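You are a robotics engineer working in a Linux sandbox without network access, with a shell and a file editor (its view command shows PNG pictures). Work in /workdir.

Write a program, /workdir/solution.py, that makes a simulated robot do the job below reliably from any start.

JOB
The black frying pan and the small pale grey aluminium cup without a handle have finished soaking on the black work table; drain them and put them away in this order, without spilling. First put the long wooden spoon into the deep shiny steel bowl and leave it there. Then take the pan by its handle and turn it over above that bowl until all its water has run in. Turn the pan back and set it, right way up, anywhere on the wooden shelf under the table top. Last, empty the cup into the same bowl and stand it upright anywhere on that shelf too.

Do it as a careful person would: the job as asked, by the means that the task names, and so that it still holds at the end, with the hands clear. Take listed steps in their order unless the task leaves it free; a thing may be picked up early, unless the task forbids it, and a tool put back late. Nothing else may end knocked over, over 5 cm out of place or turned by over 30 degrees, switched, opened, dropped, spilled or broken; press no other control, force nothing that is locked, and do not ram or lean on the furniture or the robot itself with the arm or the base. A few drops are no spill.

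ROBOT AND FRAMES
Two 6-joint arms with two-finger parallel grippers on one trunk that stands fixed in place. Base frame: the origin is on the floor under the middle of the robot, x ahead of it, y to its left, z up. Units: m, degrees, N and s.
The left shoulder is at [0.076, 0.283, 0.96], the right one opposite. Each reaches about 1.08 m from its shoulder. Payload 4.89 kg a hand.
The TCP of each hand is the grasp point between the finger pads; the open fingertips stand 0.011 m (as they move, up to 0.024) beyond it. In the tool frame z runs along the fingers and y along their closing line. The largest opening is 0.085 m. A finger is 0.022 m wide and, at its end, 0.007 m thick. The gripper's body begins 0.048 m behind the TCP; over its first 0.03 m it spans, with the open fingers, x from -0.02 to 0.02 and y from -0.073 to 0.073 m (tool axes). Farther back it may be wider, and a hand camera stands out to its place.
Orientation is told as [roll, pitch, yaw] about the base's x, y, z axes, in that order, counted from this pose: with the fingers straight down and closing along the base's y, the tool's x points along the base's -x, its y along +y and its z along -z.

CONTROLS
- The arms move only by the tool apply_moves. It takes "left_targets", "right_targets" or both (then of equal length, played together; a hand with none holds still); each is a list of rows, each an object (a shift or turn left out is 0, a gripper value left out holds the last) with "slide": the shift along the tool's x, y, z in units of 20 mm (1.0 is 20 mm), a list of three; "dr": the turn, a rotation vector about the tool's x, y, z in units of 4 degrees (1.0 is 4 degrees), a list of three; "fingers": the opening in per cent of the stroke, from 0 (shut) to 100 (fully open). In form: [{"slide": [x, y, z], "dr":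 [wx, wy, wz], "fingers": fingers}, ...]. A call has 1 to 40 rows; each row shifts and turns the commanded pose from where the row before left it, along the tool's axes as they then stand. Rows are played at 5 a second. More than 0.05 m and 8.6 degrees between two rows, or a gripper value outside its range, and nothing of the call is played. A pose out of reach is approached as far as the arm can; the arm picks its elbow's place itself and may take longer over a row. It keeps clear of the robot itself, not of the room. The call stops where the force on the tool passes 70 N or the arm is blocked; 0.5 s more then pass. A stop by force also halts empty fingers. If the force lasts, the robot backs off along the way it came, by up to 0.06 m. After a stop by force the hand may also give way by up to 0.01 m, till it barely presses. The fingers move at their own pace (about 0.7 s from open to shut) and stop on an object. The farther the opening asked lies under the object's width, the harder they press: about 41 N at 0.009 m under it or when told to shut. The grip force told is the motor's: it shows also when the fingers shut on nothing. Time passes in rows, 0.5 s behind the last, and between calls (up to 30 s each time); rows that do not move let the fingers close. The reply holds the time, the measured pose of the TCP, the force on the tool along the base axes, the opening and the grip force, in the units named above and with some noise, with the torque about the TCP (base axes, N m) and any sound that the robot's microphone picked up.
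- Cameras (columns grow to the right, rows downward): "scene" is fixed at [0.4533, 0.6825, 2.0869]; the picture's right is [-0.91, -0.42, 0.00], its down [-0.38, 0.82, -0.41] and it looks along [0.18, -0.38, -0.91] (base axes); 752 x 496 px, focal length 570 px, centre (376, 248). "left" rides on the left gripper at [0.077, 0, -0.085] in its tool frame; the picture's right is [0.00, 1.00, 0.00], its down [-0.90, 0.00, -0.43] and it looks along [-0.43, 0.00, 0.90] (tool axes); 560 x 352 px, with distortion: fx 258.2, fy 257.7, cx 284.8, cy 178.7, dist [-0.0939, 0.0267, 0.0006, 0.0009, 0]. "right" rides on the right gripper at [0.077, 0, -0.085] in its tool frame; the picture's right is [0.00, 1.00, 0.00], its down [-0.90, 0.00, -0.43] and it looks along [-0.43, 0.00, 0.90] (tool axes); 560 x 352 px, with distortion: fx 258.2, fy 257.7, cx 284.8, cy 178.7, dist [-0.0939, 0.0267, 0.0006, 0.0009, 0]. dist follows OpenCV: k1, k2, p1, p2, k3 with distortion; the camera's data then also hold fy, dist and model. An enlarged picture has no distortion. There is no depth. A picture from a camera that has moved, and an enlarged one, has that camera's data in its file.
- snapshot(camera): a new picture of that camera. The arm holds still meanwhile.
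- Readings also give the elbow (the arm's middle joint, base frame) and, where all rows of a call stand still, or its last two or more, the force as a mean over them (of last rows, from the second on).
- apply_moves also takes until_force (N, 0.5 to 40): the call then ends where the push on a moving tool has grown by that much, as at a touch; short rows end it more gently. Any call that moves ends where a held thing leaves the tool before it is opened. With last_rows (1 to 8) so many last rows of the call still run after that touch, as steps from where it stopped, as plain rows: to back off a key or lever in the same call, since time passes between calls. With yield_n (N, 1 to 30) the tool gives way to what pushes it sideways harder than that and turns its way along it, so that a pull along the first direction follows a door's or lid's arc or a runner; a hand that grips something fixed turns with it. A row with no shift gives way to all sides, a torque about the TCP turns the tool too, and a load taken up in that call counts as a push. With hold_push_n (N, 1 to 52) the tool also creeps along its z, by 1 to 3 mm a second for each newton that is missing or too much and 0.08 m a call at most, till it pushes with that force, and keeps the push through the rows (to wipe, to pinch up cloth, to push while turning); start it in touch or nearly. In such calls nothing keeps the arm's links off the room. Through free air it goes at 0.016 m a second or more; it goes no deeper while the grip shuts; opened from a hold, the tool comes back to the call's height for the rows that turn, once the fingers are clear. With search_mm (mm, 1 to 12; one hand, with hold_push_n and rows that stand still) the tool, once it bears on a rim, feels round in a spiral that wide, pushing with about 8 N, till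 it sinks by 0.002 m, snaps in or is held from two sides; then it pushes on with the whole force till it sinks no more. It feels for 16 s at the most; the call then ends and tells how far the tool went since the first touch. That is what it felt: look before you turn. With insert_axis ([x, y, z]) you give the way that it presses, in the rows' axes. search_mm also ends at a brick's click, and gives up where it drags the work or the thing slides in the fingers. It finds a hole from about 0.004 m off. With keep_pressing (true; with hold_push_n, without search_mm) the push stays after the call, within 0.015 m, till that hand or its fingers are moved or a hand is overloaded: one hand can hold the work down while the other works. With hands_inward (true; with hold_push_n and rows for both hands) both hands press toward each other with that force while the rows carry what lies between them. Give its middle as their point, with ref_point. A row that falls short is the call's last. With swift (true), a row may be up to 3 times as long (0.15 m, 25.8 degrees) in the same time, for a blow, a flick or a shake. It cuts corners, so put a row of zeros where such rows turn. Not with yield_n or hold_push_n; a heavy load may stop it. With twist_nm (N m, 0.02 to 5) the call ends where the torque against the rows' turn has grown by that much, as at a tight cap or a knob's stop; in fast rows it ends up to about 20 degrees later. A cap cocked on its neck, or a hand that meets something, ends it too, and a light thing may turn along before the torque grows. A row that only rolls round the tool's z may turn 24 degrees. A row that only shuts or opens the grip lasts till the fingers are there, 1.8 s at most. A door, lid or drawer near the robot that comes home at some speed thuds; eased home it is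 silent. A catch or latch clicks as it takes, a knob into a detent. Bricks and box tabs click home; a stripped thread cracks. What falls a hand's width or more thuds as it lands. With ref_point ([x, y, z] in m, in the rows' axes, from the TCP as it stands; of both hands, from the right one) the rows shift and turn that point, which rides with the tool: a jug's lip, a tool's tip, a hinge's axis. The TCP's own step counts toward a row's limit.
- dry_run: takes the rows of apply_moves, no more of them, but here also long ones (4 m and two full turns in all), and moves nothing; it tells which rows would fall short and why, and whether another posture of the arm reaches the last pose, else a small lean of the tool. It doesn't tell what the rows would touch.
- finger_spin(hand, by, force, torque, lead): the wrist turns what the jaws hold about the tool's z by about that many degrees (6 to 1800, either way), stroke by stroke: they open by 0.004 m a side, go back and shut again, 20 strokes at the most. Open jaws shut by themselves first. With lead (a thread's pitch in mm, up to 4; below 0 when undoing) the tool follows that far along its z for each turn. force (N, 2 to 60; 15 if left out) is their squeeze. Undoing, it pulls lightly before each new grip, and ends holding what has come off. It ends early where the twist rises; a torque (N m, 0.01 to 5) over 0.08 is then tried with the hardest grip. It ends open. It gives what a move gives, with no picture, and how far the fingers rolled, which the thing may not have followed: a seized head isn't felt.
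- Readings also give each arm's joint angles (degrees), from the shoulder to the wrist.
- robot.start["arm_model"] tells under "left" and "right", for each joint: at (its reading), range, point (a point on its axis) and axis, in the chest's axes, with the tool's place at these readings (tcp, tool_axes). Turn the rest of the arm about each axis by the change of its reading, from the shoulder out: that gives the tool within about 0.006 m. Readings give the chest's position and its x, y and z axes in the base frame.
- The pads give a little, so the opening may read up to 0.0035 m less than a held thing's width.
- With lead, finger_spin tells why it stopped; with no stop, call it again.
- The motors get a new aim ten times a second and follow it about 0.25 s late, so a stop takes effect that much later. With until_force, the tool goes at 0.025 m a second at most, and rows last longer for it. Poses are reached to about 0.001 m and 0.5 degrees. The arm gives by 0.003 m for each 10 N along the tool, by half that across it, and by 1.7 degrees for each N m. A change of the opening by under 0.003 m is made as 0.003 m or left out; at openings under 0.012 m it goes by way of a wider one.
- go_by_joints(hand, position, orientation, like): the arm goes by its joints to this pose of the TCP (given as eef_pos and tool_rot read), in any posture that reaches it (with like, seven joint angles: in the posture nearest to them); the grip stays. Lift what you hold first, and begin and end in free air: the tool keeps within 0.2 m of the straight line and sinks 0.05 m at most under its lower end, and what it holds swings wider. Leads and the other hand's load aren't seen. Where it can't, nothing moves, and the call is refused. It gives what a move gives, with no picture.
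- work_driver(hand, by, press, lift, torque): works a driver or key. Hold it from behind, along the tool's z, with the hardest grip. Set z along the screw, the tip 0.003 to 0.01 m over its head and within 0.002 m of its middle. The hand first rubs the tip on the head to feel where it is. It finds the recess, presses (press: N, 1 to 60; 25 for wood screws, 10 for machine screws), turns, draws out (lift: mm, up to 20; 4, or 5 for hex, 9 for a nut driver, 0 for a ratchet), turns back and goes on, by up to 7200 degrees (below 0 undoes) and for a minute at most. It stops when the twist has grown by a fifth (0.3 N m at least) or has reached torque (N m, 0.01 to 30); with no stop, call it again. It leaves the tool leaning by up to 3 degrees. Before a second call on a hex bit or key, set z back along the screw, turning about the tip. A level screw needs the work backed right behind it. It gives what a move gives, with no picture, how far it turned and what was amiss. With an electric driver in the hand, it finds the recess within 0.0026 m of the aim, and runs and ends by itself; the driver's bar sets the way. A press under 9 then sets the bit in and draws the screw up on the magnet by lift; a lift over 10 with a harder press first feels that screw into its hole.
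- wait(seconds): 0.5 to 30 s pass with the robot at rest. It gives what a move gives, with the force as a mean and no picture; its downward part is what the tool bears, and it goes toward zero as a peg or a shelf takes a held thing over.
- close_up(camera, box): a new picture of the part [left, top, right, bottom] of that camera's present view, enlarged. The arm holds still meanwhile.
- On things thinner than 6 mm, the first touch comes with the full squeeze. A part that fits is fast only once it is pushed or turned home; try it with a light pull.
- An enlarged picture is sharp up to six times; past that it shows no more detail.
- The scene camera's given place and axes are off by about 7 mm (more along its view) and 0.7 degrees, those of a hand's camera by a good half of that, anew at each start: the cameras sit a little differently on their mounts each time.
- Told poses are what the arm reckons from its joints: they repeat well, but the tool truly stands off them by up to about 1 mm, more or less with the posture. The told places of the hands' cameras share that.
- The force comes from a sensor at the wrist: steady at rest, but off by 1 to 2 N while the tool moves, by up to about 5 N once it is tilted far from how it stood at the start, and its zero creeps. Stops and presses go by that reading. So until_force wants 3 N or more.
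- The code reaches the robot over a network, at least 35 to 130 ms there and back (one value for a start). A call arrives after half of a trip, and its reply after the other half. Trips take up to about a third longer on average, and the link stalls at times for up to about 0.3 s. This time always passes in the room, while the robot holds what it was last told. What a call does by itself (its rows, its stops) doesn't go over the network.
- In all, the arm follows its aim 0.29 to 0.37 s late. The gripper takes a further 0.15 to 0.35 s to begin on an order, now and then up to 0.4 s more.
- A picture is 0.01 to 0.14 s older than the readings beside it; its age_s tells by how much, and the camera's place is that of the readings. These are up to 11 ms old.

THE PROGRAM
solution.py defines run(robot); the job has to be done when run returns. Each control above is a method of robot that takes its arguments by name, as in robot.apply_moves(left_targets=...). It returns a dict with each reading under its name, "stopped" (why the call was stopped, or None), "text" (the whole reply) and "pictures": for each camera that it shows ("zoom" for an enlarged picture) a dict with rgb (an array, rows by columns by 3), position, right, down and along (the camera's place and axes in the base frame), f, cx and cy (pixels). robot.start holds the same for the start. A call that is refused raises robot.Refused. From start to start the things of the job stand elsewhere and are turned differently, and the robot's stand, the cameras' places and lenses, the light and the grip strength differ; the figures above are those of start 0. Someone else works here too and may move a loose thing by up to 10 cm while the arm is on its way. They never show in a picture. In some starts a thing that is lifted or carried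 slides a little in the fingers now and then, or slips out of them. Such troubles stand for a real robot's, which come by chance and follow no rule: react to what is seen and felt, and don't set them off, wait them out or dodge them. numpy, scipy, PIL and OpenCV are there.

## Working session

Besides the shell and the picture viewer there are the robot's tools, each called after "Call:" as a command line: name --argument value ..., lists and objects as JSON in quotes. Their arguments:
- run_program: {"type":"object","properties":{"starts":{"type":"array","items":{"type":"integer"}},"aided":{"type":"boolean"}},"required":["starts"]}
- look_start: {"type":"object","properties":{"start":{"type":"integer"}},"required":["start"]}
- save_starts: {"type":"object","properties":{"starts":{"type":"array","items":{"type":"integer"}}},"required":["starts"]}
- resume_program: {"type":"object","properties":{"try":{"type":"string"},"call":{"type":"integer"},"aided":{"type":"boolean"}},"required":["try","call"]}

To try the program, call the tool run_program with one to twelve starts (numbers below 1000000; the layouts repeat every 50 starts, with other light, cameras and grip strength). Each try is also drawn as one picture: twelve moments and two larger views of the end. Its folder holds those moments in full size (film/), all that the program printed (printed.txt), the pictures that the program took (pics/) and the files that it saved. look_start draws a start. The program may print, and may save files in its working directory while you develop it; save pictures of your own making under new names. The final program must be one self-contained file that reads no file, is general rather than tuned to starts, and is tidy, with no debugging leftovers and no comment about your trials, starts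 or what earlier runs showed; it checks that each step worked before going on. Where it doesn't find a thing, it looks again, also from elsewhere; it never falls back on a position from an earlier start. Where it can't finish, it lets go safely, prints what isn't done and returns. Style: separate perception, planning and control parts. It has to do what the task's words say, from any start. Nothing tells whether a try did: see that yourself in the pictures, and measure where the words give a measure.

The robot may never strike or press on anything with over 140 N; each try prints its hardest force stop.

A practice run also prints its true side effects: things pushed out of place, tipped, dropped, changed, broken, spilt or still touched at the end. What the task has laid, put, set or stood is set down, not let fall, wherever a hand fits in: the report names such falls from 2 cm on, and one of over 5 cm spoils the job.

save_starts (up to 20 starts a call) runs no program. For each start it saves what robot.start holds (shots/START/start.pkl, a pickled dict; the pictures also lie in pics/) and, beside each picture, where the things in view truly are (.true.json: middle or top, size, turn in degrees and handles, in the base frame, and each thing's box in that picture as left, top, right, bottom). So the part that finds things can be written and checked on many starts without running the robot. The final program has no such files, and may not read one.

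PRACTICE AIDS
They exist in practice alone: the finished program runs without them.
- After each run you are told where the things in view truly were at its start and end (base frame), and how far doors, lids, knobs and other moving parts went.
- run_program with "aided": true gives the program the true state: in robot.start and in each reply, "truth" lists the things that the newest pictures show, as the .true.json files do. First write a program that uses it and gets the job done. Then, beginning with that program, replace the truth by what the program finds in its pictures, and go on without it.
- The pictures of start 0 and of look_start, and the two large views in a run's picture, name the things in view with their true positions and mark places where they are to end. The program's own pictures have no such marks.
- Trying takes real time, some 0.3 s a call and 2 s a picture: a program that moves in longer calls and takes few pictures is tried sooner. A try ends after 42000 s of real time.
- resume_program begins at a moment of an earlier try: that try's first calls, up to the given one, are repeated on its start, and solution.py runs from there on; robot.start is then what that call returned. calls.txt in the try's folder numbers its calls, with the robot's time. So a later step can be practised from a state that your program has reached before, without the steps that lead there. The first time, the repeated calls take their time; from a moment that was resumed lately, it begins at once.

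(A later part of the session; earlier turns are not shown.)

```bash
cd /workdir; cat src/c_model.py src/d_plan.py
```

```text
# ================================================================================================
# Planning: the arm and the room
# ================================================================================================
def dot(a, b):
    return (a * b).sum(-1)


def beads(start, end, radius, count):
    """Spheres (middle, radius) that fill a link."""
    return [(start + (end - start) * k, radius) for k in np.linspace(0, 1, count)]


def joined(links, *names):
    """The spheres of several links as (middles for each pose, radii)."""
    return np.concatenate([links[name][0] for name in names], 1), np.concatenate([links[name][1] for name in names])


def sphere_gap(a, b):
    squares = dot(a[0], a[0])[:, :, None] + dot(b[0], b[0])[:, None] - 2 * a[0] @ np.swapaxes(b[0], 1, 2)
    return (np.sqrt(np.abs(squares)) - a[1][:, None] - b[1]).min((1, 2))


class ArmModel:
    """Closed-form kinematics of an arm (elbow up) and its links as spheres. The right arm mirrors the left."""
    JOINTS = [0, 1, 3, 4, 5, 6]
    GRIPPER = np.array([(0, y * side, z, radius) for side in (1, -1) for y, z, radius
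                        in ((0.02, 0, 0.018), (0.028, -0.028, 0.018), (0.044, -0.058, 0.021), (0.042, -0.085, 0.02))]
                       + [(0.08, 0, -0.097, 0.027), (-0.042, 0, -0.102, 0.022)]
                       + [(0, 0, z, 0.04) for z in np.linspace(-0.105, -0.3, 6)])

    def __init__(self, start, side):
        model = start['arm_model'][LEFT]
        self.flipped = False
        self.mirror = np.diag([1.0, 1.0 if side == LEFT else -1.0, 1.0, 1.0])
        points = np.array(model['point'])[self.JOINTS]
        axes = np.array(model['axis'])[self.JOINTS]
        self.limits = np.array(model['range'])[self.JOINTS]
        self.base = points[0] + start['chest position']
        flat = points - np.outer((points - points[0]) @ axes[1], axes[1])
        self.upper, self.fore = np.linalg.norm(np.diff(flat[1:4], axis=0), axis=1)
        self.aside = (points[0] - points[4]) @ axes[1]
        self.wrist = (points[5] - points[4]) @ axes[4]
        self.hand = np.linalg.norm(points[4] + self.wrist * axes[4] - model['tcp'])

    def frames(self, joints):
        """The arm plane's normal, the elbow, the forearm's end in the wrist's plane, and the wrist's axis."""
        pan, lift, bend, pitch = np.radians(joints[:, :4]).T
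        ahead = np.c_[np.cos(pan), -np.sin(pan), 0 * pan]

        def leaning(angle):
            return ahead * np.sin(angle)[:, None] + Z * np.cos(angle)[:, None]
        normal = np.cross(Z, ahead)
        elbow = self.base + self.upper * leaning(lift)
        joint = elbow + self.fore * leaning(lift + bend) - self.aside * normal
        return normal, elbow, joint, leaning(lift + bend - pitch + np.pi / 2)

    def tool_poses(self, joints):
        normal, _, joint, axis = self.frames(joints)
        swing, roll = np.radians(joints[:, 4:5]), np.radians(joints[:, 5:6])
        along = -normal * np.cos(swing) - np.cross(axis, normal) * np.sin(swing)
        across = -axis * np.cos(roll) + np.cross(along, axis) * np.sin(roll)
        poses = shift(*(joint + self.wrist * axis + self.hand * along).T)
        poses[:, :3, :3] = np.stack([across, np.cross(along, across), along], -1)
        return self.mirror @ poses @ self.mirror

    def joints(self, poses):
        """Joint angles for an array of tool poses; a pose out of reach gets a straight elbow."""
        poses = self.mirror @ poses @ self.mirror
        along, across = poses[:, :3, 2], poses[:, :3, 0]
        reach = place(poses) - self.hand * along - self.base
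        azimuth = np.arctan2(reach[:, 1], reach[:, 0])
        azimuth += np.arcsin(np.minimum(self.aside / np.hypot(reach[:, 0], reach[:, 1]), 1))
        ahead = np.c_[np.cos(azimuth), np.sin(azimuth), 0 * azimuth]
        normal = np.cross(Z, ahead)
        swing = np.arccos(np.clip(-dot(along, normal), -0.999999, 0.999999)) * (-1 if self.flipped else 1)
        axis = np.cross(along, normal) / np.sin(swing)[:, None]
        out, up = dot(reach - self.wrist * axis, ahead), reach[:, 2] - self.wrist * axis[:, 2]
        cosine = (out ** 2 + up ** 2 - self.upper ** 2 - self.fore ** 2) / (2 * self.upper * self.fore)
        bend = np.arccos(np.clip(cosine, -1, 1))
        lift = np.arctan2(out, up) - np.arctan2(self.fore * np.sin(bend), self.upper + self.fore * np.cos(bend))
        pitch = lift + bend + np.pi / 2 - np.arctan2(dot(axis, ahead), axis[:, 2])
        roll = np.arctan2(dot(np.cross(axis, across), along), -dot(axis, across))
        joints = np.degrees(np.c_[-azimuth, lift, bend, pitch, swing, roll])
        middle = self.limits.mean(1)
        joints[0] = (joints[0] - middle + 180) % 360 - 180 + middle
        return np.degrees(np.unwrap(np.radians(joints), axis=0))

    def links(self, joints, poses):
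        normal, elbow, joint, axis = (vectors @ self.mirror[:3, :3] for vectors in self.frames(joints))
        fore_end, centre = joint + self.aside * normal, joint + self.wrist * axis
        base = np.broadcast_to(self.base @ self.mirror[:3, :3], elbow.shape)
        links = {
            'base': beads(base, base - 0.14 * Z, 0.07, 3),
            'upper': beads(base - 0.138 * normal, elbow - 0.138 * normal, 0.055, 7)
            + beads(elbow - 0.16 * normal, elbow + 0.01 * normal, 0.06, 4),
            'fore': beads(elbow, fore_end, 0.042, 9),
            'wrist': beads(fore_end + 0.02 * normal, joint, 0.042, 4) + beads(joint - 0.02 * axis, centre, 0.042, 3),
        }
        links = {name: (np.stack([s[0] for s in spheres], 1), np.array([s[1] for s in spheres]))
                 for name, spheres in links.items()}
        return {**links, 'hand': (carry_points(poses, self.GRIPPER[:, :3]), self.GRIPPER[:, 3])}


def box(low, high):
    """Obstacles are functions that give the distance of points from them."""
    def distance(points):
        out = np.maximum(np.array(low) - points, points - np.array(high))
        return np.linalg.norm(np.maximum(out, 0), axis=-1) + np.minimum(out.max(-1), 0)
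    return distance


def drum(rim, radius):
    """An upright cylinder that ends at the given middle of its rim."""
    def distance(points):
        out = np.stack([np.linalg.norm(points[..., :2] - rim[:2], axis=-1) - radius,
                        np.maximum(points[..., 2] - rim[2], rim[2] - 0.1 - points[..., 2])], -1)
        return np.linalg.norm(np.maximum(out, 0), axis=-1) + np.minimum(out.max(-1), 0)
    return distance


def rod(start, end, radius):
    def distance(points):
        part = np.clip((points - start) @ (end - start) / np.sum((end - start) ** 2), 0, 1)
        return np.linalg.norm(points - start - part[..., None] * (end - start), axis=-1) - radius
    return distance


def outline(vessel):
    """Points on the outside of a vessel, in its frame."""
    middle = (vessel.radius + vessel.foot_radius) / 2
    points = [ring(vessel.radius), ring(middle + 0.005, -vessel.height / 2), ring(vessel.foot_radius, -vessel.height),
              ring(vessel.foot_radius / 2, -vessel.height, 8)]
    if vessel is PAN:
        points.append([handle_point(reach) for reach in np.linspace(0.17, HANDLE_END, 5)])
    return np.vstack(points)


class Room:
    """What is known to stand about, and how much room a motion of the arms leaves."""
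    METRES_PER_DEGREE = 0.002

    def __init__(self, arms, hands):
        self.arms, self.hands = arms, hands
        self.obstacles = {'stand': box([-0.14, -0.52, 0.0], [0.15, 0.52, 0.8])}

    def add_table(self, edge):
        """Only the front strip counts as free: low things stand behind it, and tall ones farther back."""
        self.obstacles['table'] = box([edge, -2, TABLE_TOP - TABLE_THICKNESS], [2, 2, TABLE_TOP])
        self.obstacles['low things'] = box([edge + 0.28, -2, TABLE_TOP], [2, 2, TABLE_TOP + 0.09])
        self.obstacles['tall things'] = box([edge + 0.49, -2, TABLE_TOP], [2, 2, TABLE_TOP + 0.45])

    def add_shelf(self, shelf):
        self.obstacles['shelf'] = box([shelf.front, -2, 0], [2, 2, SHELF_TOP])
        self.obstacles['right leg'] = box([shelf.front - 0.04, -2, 0], [2, shelf.right, TABLE_TOP - 0.08])
        self.obstacles['left leg'] = box([shelf.front - 0.04, shelf.left, 0], [2, 2, TABLE_TOP - 0.08])
        for number, (low, high) in enumerate(shelf.taken):
            self.obstacles[f'shelf thing {number}'] = box([*low, SHELF_TOP], [*high, SHELF_TOP + 0.15])

    def add_vessel(self, vessel, pose):
        body = drum(place(pose), vessel.radius)
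        handle = rod(*carry_points(pose, np.array([handle_point(PAN.radius), handle_point(HANDLE_END)])), 0.015)
        self.obstacles[vessel.name] = (lambda p: np.minimum(body(p), handle(p))) if vessel is PAN else body

    def add_spoon(self, pose):
        self.obstacles['spoon'] = rod(place(pose), place(pose @ shift(SPOON_LENGTH)), SPOON_RADIUS)

    def margins(self, moves, load=None, ignore=(), load_ignores=()):
        """Room left by joints, links and load at each step. Moves are tool poses by side; other arms stand still."""
        obstacles = {name: distance for name, distance in self.obstacles.items() if name not in ignore}
        result, links = {}, {}
        for side, arm in self.arms.items():
            poses = moves.get(side, self.hands[side][None])
            joints = arm.joints(poses)
            links[side] = own = arm.links(joints, poses)
            if side not in moves:
                continue
            to_limit = np.minimum(joints - arm.limits[:, 0], arm.limits[:, 1] - joints).min(1)
            to_singular = np.minimum(90 - np.abs(np.abs(joints[:, 4]) - 90), joints[:, 2]) - 10
            result[side, 'joints'] = np.minimum(to_limit, to_singular) * self.METRES_PER_DEGREE
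            result[side, 'itself'] = np.minimum(sphere_gap(own['hand'], own['fore']), sphere_gap(
                joined(own, 'wrist', 'hand'), joined(own, 'base', 'upper')))
            points, radii = joined(own, 'upper', 'fore', 'wrist', 'hand')
            for name, distance in obstacles.items():
                result[side, name] = (distance(points) - radii).min(1)
        result[LEFT, RIGHT] = sphere_gap(*(joined(own, *own) for own in links.values()))
        if load is not None:
            for name in obstacles.keys() - set(load_ignores):
                result['load', name] = obstacles[name](load).min(1)
            for side, own in links.items():
                parts = joined(own, 'base', 'upper', 'fore', *(() if side in moves else ('wrist', 'hand')))
                result['load', side] = sphere_gap((load[:, ::2], np.zeros(load[:, ::2].shape[1])), parts)
        return result

    def margin(self, moves, load=None, ignore=(), load_ignores=()):
        return least(self.margins(moves, load, ignore, load_ignores))


# ================================================================================================
# Planning: grips and motions. A grip is the tool's pose in the frame of the thing it holds.
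# ================================================================================================
AMPLE, OVER_SHELF = 0.04, 0.04
# How far the corners of a path may shift and turn, relative to each other.
LEVEL, ANY_WAY = np.array([1, 1, 1, 200, 0, 0]), np.array([1, 1, 1, 200, 100, 100])
SPOON_BALANCE, SPOON_LEAN, SPOON_REST, OVER_SPOON = 0.135, 54.0, 44.0, 0.13
# By tilt: how high the lip must be over the bowl's rim for the vessel and the hands to clear it,
# and after how many seconds each tilt is reached, so that the water runs in a thin, even stream.
LIP_OVER_BOWL = {PAN: PchipInterpolator((0, 20, 40, 90, 140), (0.076, 0.052, 0.03, 0.028, 0.04)),
                 CUP: PchipInterpolator((0, 45, 60, 90, 140), (0.1, 0.07, 0.062, 0.048, 0.048))}
TILT_TIMES = {PAN: ((0, 10, 20, 26, 36, 60, 140), (0, 1.8, 5, 6.6, 8.4, 11, 17)),
              CUP: ((0, 20, 50, 75, 140), (0, 1.4, 4.4, 6.6, 10))}


def least(margins):
    return min(room.min() for room in margins.values())


def best(what, options, margin, cost=lambda option: 0.0, needed=0.008, ample=AMPLE):
    """The option that leaves most room, up to an ample margin, at least cost."""
    chosen, score = None, -np.inf
    for option in sorted(options, key=cost):
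        if ample - cost(option) <= score:
            break
        room = margin(option)
        if room >= needed and min(room, ample) - cost(option) > score:
            chosen, score = option, min(room, ample) - cost(option)
    if chosen is None:
        raise Trouble(f'there is no room to {what}')
    return chosen


def eased(what, sketches, freedom, margins):
    """The corners of a way that leaves room: the most promising sketch, with its inner corners shifted as needed."""
    def lack(corners):
        return np.maximum(AMPLE - np.concatenate(list(margins(corners).values())), 0)

    def shifted(values, corners):
        return corners + np.pad(values.reshape(len(corners) - 2, -1) * freedom, ((1, 1), (0, 0)))
    sketches = sorted((np.array(corners, float) for corners in sketches), key=lambda corners: np.sum(lack(corners) ** 2))
    ends = margins(sketches[0])
    enough = min(0.025, min(min(room[0], room[-1]) for room in ends.values()) - 0.003)
    results = []
    for corners in sketches[:3]:
        if least(margins(corners)) < enough + 0.002:
            values = least_squares(lambda values: np.r_[lack(shifted(values, corners)) ** 1.5, 0.004 * values],
                                   np.zeros(corners[1:-1].size), x_scale=0.05, max_nfev=20, ftol=0.01).x
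            corners = shifted(values, corners)
        results.append((least(margins(corners)), corners))
        if results[-1][0] >= enough:
            return corners
    return best(what, results, lambda result: result[0])[1]


def spoon_grips(spoon):
    """From above at its point of balance, so that it has no urge to swing, with the fingertips clear of the table."""
    tools = [spoon @ shift(SPOON_BALANCE) @ turn(Y, 25) @ turn(Z, flip) @ FINGERS_DOWN @ shift(z=-0.006) for flip in (180, 0)]
    return [inverse(spoon) @ tool @ shift(z=min(0, place(tool)[2] - TABLE_TOP - 0.028)) for tool in tools]


def pan_pinch(lean):
    """From above on the handle. It can't bear the pan, but slides and turns it on the table."""
    return shift(*handle_point(0.18)) @ turn(Y, -lean) @ turn(Z, 180) @ FINGERS_DOWN


def handle_grip(reach, slant, roll):
    handle = shift(*handle_point(reach)) @ turn(Y, -HANDLE_SLOPE)
    return handle @ turn(X, roll) @ turn(Z, slant) @ turn(Y, -90) @ turn(Z, -90) @ shift(z=-0.005)


# The left jaws shut from above and below near the pan, the right ones from both sides at the handle's end.
PAN_GRIPS = {LEFT: handle_grip(0.175, -70, 0), RIGHT: handle_grip(0.297, 25, 90)}
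# From the side, camera on top, low down where the cup is narrow enough for the jaws.
CUP_GRIP = shift(z=0.035 - CUP.height) @ turn(Y, -75) @ turn(Z, 180) @ FINGERS_DOWN @ shift(z=-0.005)


def looking(target, distance, way, dip, roll=180.0):
    """Tool pose whose camera has the target in the part of its picture that the fingers leave free."""
    camera = shift(*target) @ turn(Z, way - 90) @ turn(X, -90 - dip) @ shift(z=-distance) @ turn(Z, roll) @ turn(X, -9)
    return camera @ inverse(CAMERA)


def spoon_in_bowl(bowl, angle, lean):
    """The spoon with its tip just over the bowl's bottom."""
    return shift(*place(bowl)) @ turn(Z, angle) @ shift(-0.022, 0, 0.012 - BOWL.height) @ turn(Y, -lean)


def pan_in_hands(pan, hands_then, hands_now):
    """Where the pan is now, by how the line through both hands has shifted and turned since they gripped it."""
    carried = hands_now[LEFT] @ inverse(hands_then[LEFT])
    pivot = place(hands_now[LEFT])
    twist = np.cross(unit(place(carried @ hands_then[RIGHT]) - pivot), unit(place(hands_now[RIGHT]) - pivot))
    return shift(*pivot) @ spin(twist) @ shift(*-pivot) @ carried @ pan


@dataclass(frozen=True)
class Pour:
    """A vessel's turn about its lip, which stays low over the bowl's middle."""
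    vessel: Vessel
    lip: float       # the way from the lip to the vessel's middle, counted from its heading
    first: float     # its heading while level
    last: float      # its heading from a tilt of 120 degrees on
    tilt: float      # the farthest tilt

    def poses(self, bowl, tilts):
        tilts = np.asarray(tilts, float)
        way = np.interp(tilts, (0, 120), (self.first, self.last)) + self.lip
        lip = shift(*place(bowl)) @ turn(Z, way) @ shift(0.005, 0, LIP_OVER_BOWL[self.vessel](tilts))
        return lip @ turn(Y, -tilts) @ shift(self.vessel.radius) @ turn(Z, -self.lip)

    def tilts(self, rate):
        """The tilts at this many steps a second, with a gentle start and end."""
        angles, times = TILT_TIMES[self.vessel]
        tilts = PchipInterpolator(times, angles)(np.arange(0, np.interp(self.tilt, angles, times), 1 / rate))
        return gaussian_filter1d(np.r_[[0.0] * 3, tilts, [self.tilt] * 5], 1.5, mode='nearest')


class Planner:
    """Chooses among ways to do each step by the room that they leave."""

    def __init__(self, start, hands):
        self.arms = {side: ArmModel(start, side) for side in BOTH}
        self.room = Room(self.arms, hands)
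        self.hands, self.edge, self.shelf = hands, None, None

    @contextmanager
    def wrist_flipped(self):
        """Plan for the left arm's other posture, in which its camera stays on top of a level hand."""
        before, self.arms[LEFT].flipped = self.arms[LEFT].flipped, True
        try:
            yield
        finally:
            self.arms[LEFT].flipped = before

    def carrying_margins(self, vessel, grips, poses, ignore=(), load_ignores=()):
        return self.room.margins({side: poses @ grip for side, grip in grips.items()},
                                 carry_points(poses, outline(vessel)), (vessel.name, *ignore), load_ignores)

    def transit(self, side, goal, load=None, ignore=()):
        """Motion through free air in which the joints turn evenly: over the things, or round the table's edge."""
        arm, start = self.arms[side], self.hands[side]

        def margins(corners):
            poses = arm.tool_poses(sampled(curve(corners), 30))
            return self.room.margins({side: poses}, None if load is None else carry_points(poses, load), ignore)
        ways = [[moved(start, rise * Z), moved(goal, rise * Z)] for rise in (0.0, 0.1, 0.2)]
        if min(place(start)[2], place(goal)[2]) < TABLE_TOP:
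            ways += [[moved(pose, [self.edge - 0.12 - place(pose)[0], aside, 0.05]) for pose in (start, goal)]
                     for aside in (0.0, 0.2, -0.2)]
        sketches = [[arm.joints(pose[None])[0] for pose in (start, *way, goal)] for way in ways]
        line = curve(eased(f'move the {side} arm', sketches, 150.0, margins))
        return {side: lambda fractions: arm.tool_poses(line(fractions))}

    def viewpoints(self, side, target, distance, dips=(75, 55)):
        """Poses to look at a place from, the nearest first and each from another side."""
        arm = self.arms[side]
        now, rated = arm.joints(self.hands[side][None]), []
        for way, dip, roll in product(range(-90, 91, 30), dips, range(0, 360, 45)):
            pose = looking(target, distance, way, dip, roll)[None]
            sight = np.linspace(place(pose[0] @ CAMERA), target, 20)
            if self.room.margin({side: pose}) > 0.025 and self.room.obstacles['table'](sight).min() > 0.01:
                rated.append((np.linalg.norm(arm.joints(pose) - now) + 2 * abs(dip - dips[0]), way, pose[0]))
        while rated:
            _, way, pose = min(rated, key=lambda entry: entry[0])
            rated = [entry for entry in rated if abs(entry[1] - way) > 45]
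            yield pose

    def lookout(self, bowl):
        """Pose from which the right hand watches the bowl, out of the left arm's way."""
        def pose(option):
            return looking(place(bowl) - 0.05 * Y, *option)
        return pose(best('watch the bowl', product((0.58, 0.68), (75, 60), (44, 36), (180, 135, 225)),
                         lambda option: self.room.margin({RIGHT: pose(option)[None]}),
                         lambda option: 0.02 * option[0] - 1e-4 * (option[1] + option[2] - abs(option[3] - 180) / 9)))

    def route(self, what, vessel, grips, sketches, freedom, load_ignores):
        """Path of a carried vessel."""
        return rounded(eased(what, sketches, freedom, lambda corners: self.carrying_margins(
            vessel, grips, sampled(rounded(corners), 6 * len(corners)), (), load_ignores)))

    def pour_margin(self, pour, grips, bowl):
        poses = pour.poses(bowl, np.linspace(0, pour.tilt, 12))
        if pour.vessel is PAN:
            poses = np.concatenate([[moved(poses[0], OVER_SPOON * Z)], poses])
        return least(self.carrying_margins(pour.vessel, grips, poses, ('pan',), ('bowl',)))

    def pan_pour(self, grips, bowl):
        """The lip lies between the pan's nose and its side; the nearer the nose, the less the grips bear."""
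        options = [Pour(PAN, *values) for values in product((46, 53, 60), (232, 240, 248), (280, 290, 300), (132, 120, 105))]
        with self.wrist_flipped():
            return best('turn the pan over', options, lambda pour: self.pour_margin(pour, grips, bowl),
                        lambda pour: pour.lip * 6e-4 - pour.tilt * 4e-4 + (pour.last - pour.first) * 5e-5, 0.012, 0.02)

    def spoon_place(self, spoon, grips, bowl, cup):
        """One of the grips, and the way that the spoon is to lean in the bowl: out of the pan's way and not over the cup."""
        pour, free = self.pan_pour(PAN_GRIPS, bowl), {}
        for angle in np.arange(-30.0, 151, 15):
            self.room.add_spoon(spoon_in_bowl(bowl, angle, SPOON_REST))
            with self.wrist_flipped():
                free[angle] = min(self.pour_margin(pour, PAN_GRIPS, bowl),
                                  0.01 + self.room.obstacles['spoon'](place(cup) + 0.1 * Z) / 4)
        del self.room.obstacles['spoon']

        def margin(option):
            ends = np.array([spoon, spoon_in_bowl(bowl, option[1], SPOON_LEAN)]) @ grips[option[0]]
            return min(self.room.margin({LEFT: ends}, ignore=('pan', 'bowl', 'table')), free[option[1]])
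        number, angle = best('lean the spoon in the bowl', product(range(len(grips)), free), margin,
                             lambda option: abs(option[1] - 45) * 1e-4 + option[0] * 2e-3)
        return grips[number], angle

    def lifting_margin(self, pan):
        """Room for both hands to come at the handle of a pan that stands here."""
        moves = {side: pan @ grip @ shift(z=np.array([-0.07, 0])) for side, grip in PAN_GRIPS.items()}
        with self.wrist_flipped():
            return self.room.margin(moves, ignore=('pan',))

    def pan_slide(self, pan, bowl):
        """Grip and path to slide the pan clear of the bowl and turn its handle out over the table's edge."""
        start = corner(pan, -70)
        x, clear = self.edge + PAN.foot_radius - 0.01, place(bowl)[1] + BOWL.radius

        def at(y, angle):
            return np.array([x, y, start[2], angle, 0, 0])

        def goal_margin(goal):
            pose = rounded([goal, goal])([0])[0]
            lifted = shift(z=np.array([0, 0.06, 0.12, 0.18])) @ pose
            return min(self.lifting_margin(pose), least(self.carrying_margins(PAN, {}, lifted, ('table',))) - 0.03)
        goals = [at(clear + PAN.radius + gap, angle) for gap in np.arange(0.05, 0.35, 0.04) for angle in range(-145, -114, 5)]
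        turning = max(start[1], clear + HANDLE_END + 0.04) if start[3] > -110 else start[1]
        goal = best('turn the pan', goals, goal_margin, lambda goal: abs(goal[1] - turning) * 0.03)
        way = turning - start[1]
        corners = [start, at(start[1] + 0.1 * way, start[3]), at(start[1] + 0.5 * way, start[3] - 12),
                   at(turning, min(start[3] - 45, -45)), at(turning, -110), goal] if start[3] > -90 else [start, goal]
        path = rounded(corners)
        lean = best('slide the pan', (11, 20, 30, 0),
                    lambda lean: least(self.carrying_margins(PAN, {LEFT: pan_pinch(lean)}, sampled(path, 20),
                                                             ('low things',), ('table', 'tall things'))),
                    lambda lean: abs(lean - 11) * 1e-3)
        return pan_pinch(lean), corners

    def pan_to_bowl(self, grips, start, goal):
        """Level path from just over the table to a place high over the goal, passing above the spoon."""
        start, goal = corner(start, 240), corner(goal, 240)
        up = np.r_[start[:2], goal[2], start[3:]]
        return self.route('carry the pan to the bowl', PAN, grips, [[start, (start + 3 * up) / 4, (up + goal) / 2, goal]],
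                          LEVEL, ('table',))

    def shelf_spot(self, vessel, grips, headings):
        """Where the vessel is to stand on the shelf, as a corner."""
        def margin(spot):
            poses = sampled(rounded([spot, spot + [0, 0, 0.04, 0, 0, 0], spot + [-0.1, 0, 0.05, 0, 0, 0]]), 3)
            leaving = {side: poses[:1] @ grip @ shift(z=-0.07) for side, grip in grips.items()}
            return min(least(self.carrying_margins(vessel, grips, poses, (), ('shelf',))),
                       self.room.margin(leaving, ignore=(vessel.name,)))
        x = self.shelf.front + vessel.foot_radius + (0.025 if vessel is PAN else 0.045)
        spots = [np.array([x, y, SHELF_TOP + vessel.height, angle, 0, 0]) for angle in headings
                 for y in np.arange(self.shelf.right + vessel.radius, self.shelf.left - vessel.radius, 0.025)]
        return best(f'stand the {vessel.name} on the shelf', spots, margin, lambda spot: 0.003 * spot[1], 0.004)

    def shelf_route(self, vessel, grips, start, spot, gates, freedom):
        """Path from over the bowl through one of the gates before the table's edge to just over the spot on the shelf."""
        start, goal = corner(start, spot[3]), spot + [0, 0, OVER_SHELF, 0, 0, 0]
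        heights = (start[2], TABLE_TOP + 0.03, TABLE_TOP - 0.14)
        sketches = [[start, *(np.insert(gate, 2, z) for z in heights), goal + [-0.2, 0, 0.15, 0, 0, 0],
                     goal + [-0.08, 0, 0.03, 0, 0, 0], goal] for gate in gates]
        return self.route(f'bring the {vessel.name} to the shelf', vessel, grips, sketches, freedom, ())

    def pan_to_shelf(self, grips, start):
        spot = self.shelf_spot(PAN, grips, np.arange(200.0, 236, 5))
        gates = [(self.edge - 0.19, y, angle, -10, -10) for y, angle in ((0.15, 230), (0.3, 245), (0.4, 260), (0.5, 275))]
        return self.shelf_route(PAN, grips, start, spot, gates, ANY_WAY)

    def cup_to_shelf(self, grips, start):
        spot = self.shelf_spot(CUP, grips, np.arange(-45.0, 46, 15))
        gates = [(self.edge - 0.11, y, angle, 0, 0) for y, angle in product((-0.1, 0.1, 0.3, 0.6, 0.8), (-60, -20, 20, 60))]
        return self.shelf_route(CUP, grips, start, spot, gates, LEVEL)

    def cup_approach(self, cup):
        """The cup's pose, with the heading from which the hand comes at it."""
        def margin(angle):
            grasp = shift(*place(cup)) @ turn(Z, angle) @ CUP_GRIP
            poses = np.array([grasp @ shift(z=-0.09), grasp, moved(grasp, 0.06 * Z), moved(grasp, 0.12 * Z)])
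            return self.room.margin({LEFT: poses}, ignore=('cup', 'table'))
        with self.wrist_flipped():
            angle = best('reach the cup', np.arange(-80.0, 81, 10), margin, lambda angle: abs(angle) * 5e-5)
        return shift(*place(cup)) @ turn(Z, angle)

    def cup_pour(self, grips, start, bowl):
        pours = [Pour(CUP, lip, angle, angle, 125) for lip in (-90, 90) for angle in np.arange(-60.0, 61, 15)]
        return best('empty the cup', pours, lambda pour: self.pour_margin(pour, grips, bowl),
                    lambda pour: abs(pour.first - heading(start)) * 5e-5
                    + 0.05 * difference(start, pour.poses(bowl, [0])[0])[0], 0.005, 0.02)

    def cup_to_bowl(self, grips, start, goal):
        start, goal = corner(start), corner(goal)
        up = np.r_[start[:2], goal[2] + 0.01, start[3:]]
        sketches = [[start, up, (up + goal) / 2 - [back, 0, 0, 0, 0, 0], goal] for back in (0.0, 0.12)]
        return self.route('carry the cup to the bowl', CUP, grips, sketches, LEVEL, ('table',))
```

```bash
cd /workdir; cat src/e_control.py; cat dev/base.py dev/trace.py
```

```text
# ================================================================================================
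# Control
# ================================================================================================
@dataclass(frozen=True)
class Pace:
    """Top speed (m/s), top rate of turn (degrees/s) and the time taken to reach them."""
    speed: float
    turning: float
    ramp: float


BRISK = Pace(0.22, 38, 0.5)
CAREFUL = Pace(0.07, 20, 0.6)
CARRYING = Pace(0.2, 30, 0.9)
STEADY = Pace(0.08, 12, 2.0)
SLIDING = Pace(0.04, 12, 1.6)
CREEPING = Pace(0.012, 4, 1.2)
ROWS_PER_SECOND, ROWS_PER_CALL = 5, 40


def timed(motion, pace):
    """Cut a motion into runs of poses, one for each call, that start and end gently."""
    fractions = np.linspace(0, 1, 200)
    sizes = [np.linalg.norm(part, axis=1) / top for path in motion.values()
             for part, top in zip(steps(path(fractions)), (pace.speed, pace.turning))]
    clock = np.r_[0, np.cumsum(np.max(sizes, axis=0) + 1e-6)]
    calls = int(np.ceil(clock[-1] / (ROWS_PER_CALL / ROWS_PER_SECOND - pace.ramp)))
    share = clock[-1] / calls
    ramp = min(pace.ramp, np.sqrt(share * pace.ramp))
    count = min(ROWS_PER_CALL, int(np.ceil((max(share, ramp) + ramp) * ROWS_PER_SECOND)))
    time = (np.arange(count) + 0.5) / ROWS_PER_SECOND
    progress = np.cumsum(np.sin(np.pi / 2 * np.minimum(1, np.minimum(time, time[::-1]) / ramp)) ** 2)
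    runs = [np.interp((call + progress / progress[-1]) * share, clock, fractions) for call in range(calls)]
    return [{side: path(run) for side, path in motion.items()} for run in runs]


class Control:
    """Both arms with their grippers. Aims are the poses that the hands were last told."""

    def __init__(self, robot):
        self.robot, self.reading = robot, robot.start
        self.aims = {side: self.pose(side) for side in BOTH}
        self.loaded, self.way_back = (), []

    def read(self, side, name):
        return np.array(self.reading[f'{side}_{name}'])

    def pose(self, side):
        pose = shift(*self.read(side, 'eef_pos'))
        pose[:3, :3] = Rotation.from_euler('xyz', self.read(side, 'tool_rot'), degrees=True).as_matrix()
        return pose @ FINGERS_DOWN

    def play(self, moves, opening=None, **options):
        """One row for each pose; tells whether all were played. A loaded arm sags, so its rows start from its aim."""
        targets, sags, paths = {}, {}, {}
        for side, poses in moves.items():
            start = self.aims[side] if side in self.loaded else self.pose(side)
            sags[side], paths[side] = inverse(self.pose(side)) @ start, np.concatenate([[start], poses])
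            rows = [{'slide': (a / 0.02).tolist(), 'dr': (b / 4).tolist()} for a, b in zip(*steps(paths[side]))]
            if opening is not None:
                rows[0]['fingers'] = 100 * opening / STROKE
            targets[f'{side}_targets'] = rows
        self.reading = self.robot.apply_moves(**targets, **options)
        for side, poses in moves.items():
            self.aims[side] = self.pose(side) @ sags[side] if self.reading['stopped'] else poses[-1]
        if set(moves) == set(self.loaded):
            played = np.argmin(sum(np.abs(path - self.aims[side]).sum((1, 2)) for side, path in paths.items()))
            self.way_back.append({side: path[:played][::-1] for side, path in paths.items()})
        return not self.reading['stopped']

    def play_all(self, moves, opening=None):
        for first in range(0, max(map(len, moves.values())), ROWS_PER_CALL):
            if not self.play({side: poses[first:first + ROWS_PER_CALL] for side, poses in moves.items()}, opening):
                raise Trouble(self.reading['stopped'])
        for side in moves:
            distance, angle = difference(self.aims[side], self.pose(side))
            if distance > 0.025 or angle > 7:
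                self.aims[side] = self.pose(side)
                raise Trouble(f'the {side} arm fell short of its goal')

    def follow(self, motion, pace, opening=None):
        for moves in timed(motion, pace):
            self.play_all(moves, opening)

    def go(self, goals, pace, opening=None):
        self.follow({side: straight(self.aims[side], goal) for side, goal in goals.items()}, pace, opening)

    def go_by_joints(self, side, goal, joints):
        angles = Rotation.from_matrix((goal @ FINGERS_DOWN)[:3, :3]).as_euler('xyz', degrees=True)
        self.reading = self.robot.go_by_joints(hand=side, position=place(goal).tolist(),
                                               orientation=angles.tolist(), like=np.insert(joints, 2, 0).tolist())
        self.aims[side] = self.pose(side)
        if self.reading['stopped']:
            raise Trouble(self.reading['stopped'])

    def flipped(self, side):
        return bool(self.read(side, 'joint angles')[5] < 0)

    def feel_towards(self, goals, force):
        """Go slowly until the push has grown by this force; tells whether it did."""
        count = int(max(difference(self.aims[side], goal)[0] for side, goal in goals.items()) / 0.004) + 2
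        moves = {side: sampled(straight(self.aims[side], goal), count)[1:] for side, goal in goals.items()}
        return not self.play(moves, until_force=force)

    def lower_to_touch(self, depth, force):
        return self.feel_towards({side: moved(self.aims[side], -depth * Z) for side in self.loaded}, force)

    def go_back(self):
        """Take what is held back along the way that it came."""
        for moves in self.way_back[::-1]:
            self.play_all(moves)

    def set_opening(self, sides, opening):
        rows = [{'fingers': 100 * opening / STROKE}]
        self.reading = self.robot.apply_moves(**{f'{side}_targets': rows for side in sides})

    def grip(self, sides):
        """Shut the jaws, one hand after the other."""
        self.loaded, self.way_back = sides, []
        for side in sides:
            self.set_opening([side], 0.0)

    def release(self, opening):
        sides, self.loaded = self.loaded, ()
        self.set_opening(sides, opening)

    def holds(self, side, widths):
        return widths[0] < self.read(side, 'opening') < widths[1] and self.read(side, 'grasp_force') > 5

    def weight(self):
        """The downward force on the loaded hands."""
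        return -sum(self.read(side, 'wrist_force')[2] for side in self.loaded)

    def wait(self, seconds):
        self.reading = self.robot.wait(seconds=seconds)


class Cameras:
    """Takes pictures, and makes up for how each camera sits off its told place."""

    def __init__(self, robot, control):
        self.robot, self.control = robot, control
        self.errors = {camera: np.zeros(3) for camera in (LEFT, RIGHT, SCENE)}
        self.whole_scene = View(robot.start['pictures'][SCENE])

    def hand(self, side):
        picture = self.robot.snapshot(camera=side)['pictures'][side]
        return HandView(picture, self.control.read(side, 'opening'), self.errors[side])

    def scene(self, target):
        """The scene camera's enlarged picture round a place, or None where that is out of its sight."""
        size = np.array(self.whole_scene.rgb.shape[1::-1])
        middle = self.whole_scene.pixels(target)
        if not (np.all(middle > 0) and np.all(middle < size)):
            return None
        half = np.minimum(self.whole_scene.scale(target) * np.array([0.45, 0.3]), size / 2)
        middle = np.clip(middle, half, size - half)
        box = np.r_[middle - half, middle + half].round().astype(int).tolist()
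        return View(self.robot.close_up(camera=SCENE, box=box)['pictures']['zoom'], self.errors[SCENE])

    def view(self, camera, target):
        return self.scene(target) if camera == SCENE else self.hand(camera)



import os, time, pickle, sys, json
from types import SimpleNamespace as NS
np.set_printoptions(suppress=True, precision=3, linewidth=200)
class Woke(BaseException): pass
def r1(v): return np.round(v,1).tolist()
class Watch:
    """Dev wrapper: logs calls, keeps the truth of each picture, and can abort when the water wakes."""
    def __init__(s, robot, guard=True):
        s.r=robot; s.start=dict(robot.start); s.Refused=robot.Refused; s.t=robot.start['t']; s.guard=guard; s.n=0; s.truth={}; s.verbose=False; s.awake=False; s.note(robot.start); s.t0=time.time()
        if 'arm_model' not in s.start: s.start['arm_model']=pickle.load(open('/workdir/shots/0/start.pkl','rb'))['arm_model']
    def note(s,rep):
        for t in rep.get('truth',[]): s.truth[t['name'].split()[-1]]=t
    def __getattr__(s,name):
        def call(**kw):
            t0=time.time(); rep=getattr(s.r,name)(**kw); real=time.time()-t0; s.n+=1; s.note(rep)
            if 'pictures' in rep and rep['pictures'] and 'truth' in rep:
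                open('truth.jsonl','a').write(json.dumps({'n':s.n,'cam':list(rep['pictures']),'truth':rep['truth']})+'\n')
            if 't' in rep and name not in('snapshot','close_up'):
                sim=rep['t']-s.t; s.t=rep['t']; s.last=rep
                slow=real>25+9*sim
                if s.verbose or rep.get('stopped') or (slow and not s.awake):
                    print(f'  #{s.n} {name[:5]} t={s.t:.1f} real={real:.0f}/{sim:.1f}',*[f"| {d[0]} F{r1(rep[d+'_wrist_force'])} T{np.round(rep[d+'_wrist_torque'],2).tolist()} o{rep[d+'_opening']*1000:.1f}" for d in (s.verbose or ('left',))],rep.get('stopped') or '',flush=True)
                s.awake=slow
                if slow and s.guard: raise Woke()
            return rep
        return call
def start_number(): return int(os.getcwd().split('start')[-1].split('_')[0])
def true_pose(t):
    n=t['name'].split()[-1]; c=np.array(t['centre'])
    if n=='pan':
        h=np.array(t['handles'][0]); a=np.degrees(np.arctan2(h[1]-c[1],h[0]-c[0])); return shift(c[0],c[1],t['foot_top_z'][0]+0.048)@turn(Z,a)@shift(-0.088)
    if n=='spoon':
        h=np.array(t['handles'][0]); a=np.degrees(np.arctan2(h[1]-c[1],h[0]-c[0])); d=h-c
        return shift(*c)@turn(Z,a)@turn(Y,-np.degrees(np.arctan2(d[2]+0.001,np.hypot(*d[:2]))))@shift(-0.1495,0,0.001)
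    return shift(c[0],c[1],t['foot_top_z'][1])
def brief(t): return f"{t['name'].split()[-1]} c{t['centre']} yaw{t['yaw']} tilt{t['tilt']} z{t['foot_top_z']} h{t.get('handles')}"

# ---- dev: trace of the job against the truth (appended only in development builds)
STOP_AT=None; GUARD=False
_run=run; W=None
def dcorner(p,true):
    c=corner(p,heading(true))-corner(true,heading(true)); return f'{(c[:3]*1000).round(0).astype(int).tolist()} h{c[3]:.1f} p{c[4]:.1f} r{c[5]:.1f}'
def _wrap(name,show):
    f=globals()[name]
    def g(*a,**k):
        t=time.process_time(); r=f(*a,**k); print(f'   t={W.t:.0f} #{W.n}',name,show(r,*a),f'cpu{time.process_time()-t:.1f}',flush=True); return r
    globals()[name]=g
def _cam(v): return 'scene' if not isinstance(v,HandView) else 'hand'
def _tv(r,views,V,guess,*a):
    t=W.truth.get(V.name); e=''
    if r is not None and t: e=dcorner(r,true_pose(t))
    return f"{V.name} {[_cam(v) for v in views]} d{np.linalg.norm(views[0].eye-place(guess)):.2f} fit{find_vessel.fit:.2f} {'NONE' if r is None else place(r)} {e}"
_wrap('find_vessel',_tv)
_wrap('fit_spoon',lambda r,*a:f"fit{getattr(fit_spoon,'fit',0):.2f} "+('NONE' if r is None else dcorner(r,true_pose(W.truth['spoon'])) if 'spoon' in W.truth else str(corner(r))))
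_wrap('grip_now',lambda r,*a:f'{grip_now.fit[0]:.2f} {(grip_now.fit[1]*[1000,1000,1]).round(0)}')
_wrap('find_shelf',lambda r,*a:r and f'{r.front:.3f} {r.right:.3f} {r.left:.3f} {np.round(r.taken,2).tolist()}')
def _method(cls,name,show=None):
    f=getattr(cls,name)
    def g(s,*a,**k):
        if name==STOP_AT: print('STOP at',name,W.n,'real',round(time.time()-W.t0)); raise Woke()
        t=time.process_time(); r=f(s,*a,**k)
        if show: print(f'   t={W.t:.0f} #{W.n}',name,show(s,r,*a),flush=True)
        elif time.process_time()-t>2: print('   cpu',name,round(time.process_time()-t,1))
        return r
    setattr(cls,name,g)
def _state(s,r,*a):
    C=s.control; out=[f"{d[0]} F{r1(C.read(d,'wrist_force'))} o{C.read(d,'opening')*1000:.1f} g{C.read(d,'grasp_force'):.0f}" for d in C.loaded]
    n={id(SPOON_HOLD):'spoon',id(CUP_HOLD):'cup'}.get(id(s.hold),'pan')
    if 'truth' in W.start and C.loaded and LOOK:
        W.truth.pop(n,None); W.snapshot(camera=C.loaded[0]); t=W.truth.get(n)
        if t and n!='spoon':
            ref=np.array([[0.088,0,-0.005],[0.247,0,0.016]]) if n=='pan' else np.array([[0,0,-0.04]])
            out.append(f"in hand {((carry_points(inverse(s.held()),np.array([t['centre'],*t.get('handles',[])]))-ref)*1000).round(0).astype(int).tolist()} tilt{t['tilt']} foot{t['foot_top_z'][0]}")
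    return ' | '.join(out)
LOOK=True
def run(robot):
    global W
    W=Watch(robot,GUARD)
    for n in ('take','carry','pour'): _method(Job,n,_state)
    for n in ('survey_shelf','put_spoon_into_bowl','turn_pan','lift_pan','check_pan','drain_and_shelve_cup','set_down','check_cup'): _method(Job,n,lambda s,r,*a:'done')
    for n in ('pan_pour','cup_pour'): _method(Planner,n,lambda s,r,*a:f'{r.lip} {r.first} {r.last} {r.tilt}')
    for n in ('transit','route','spoon_place','pan_slide','shelf_spot'): _method(Planner,n)
    try: _run(W)
    except Woke: print('ENDED')
    print('real',round(time.time()-W.t0),'sim',round(W.t))
```

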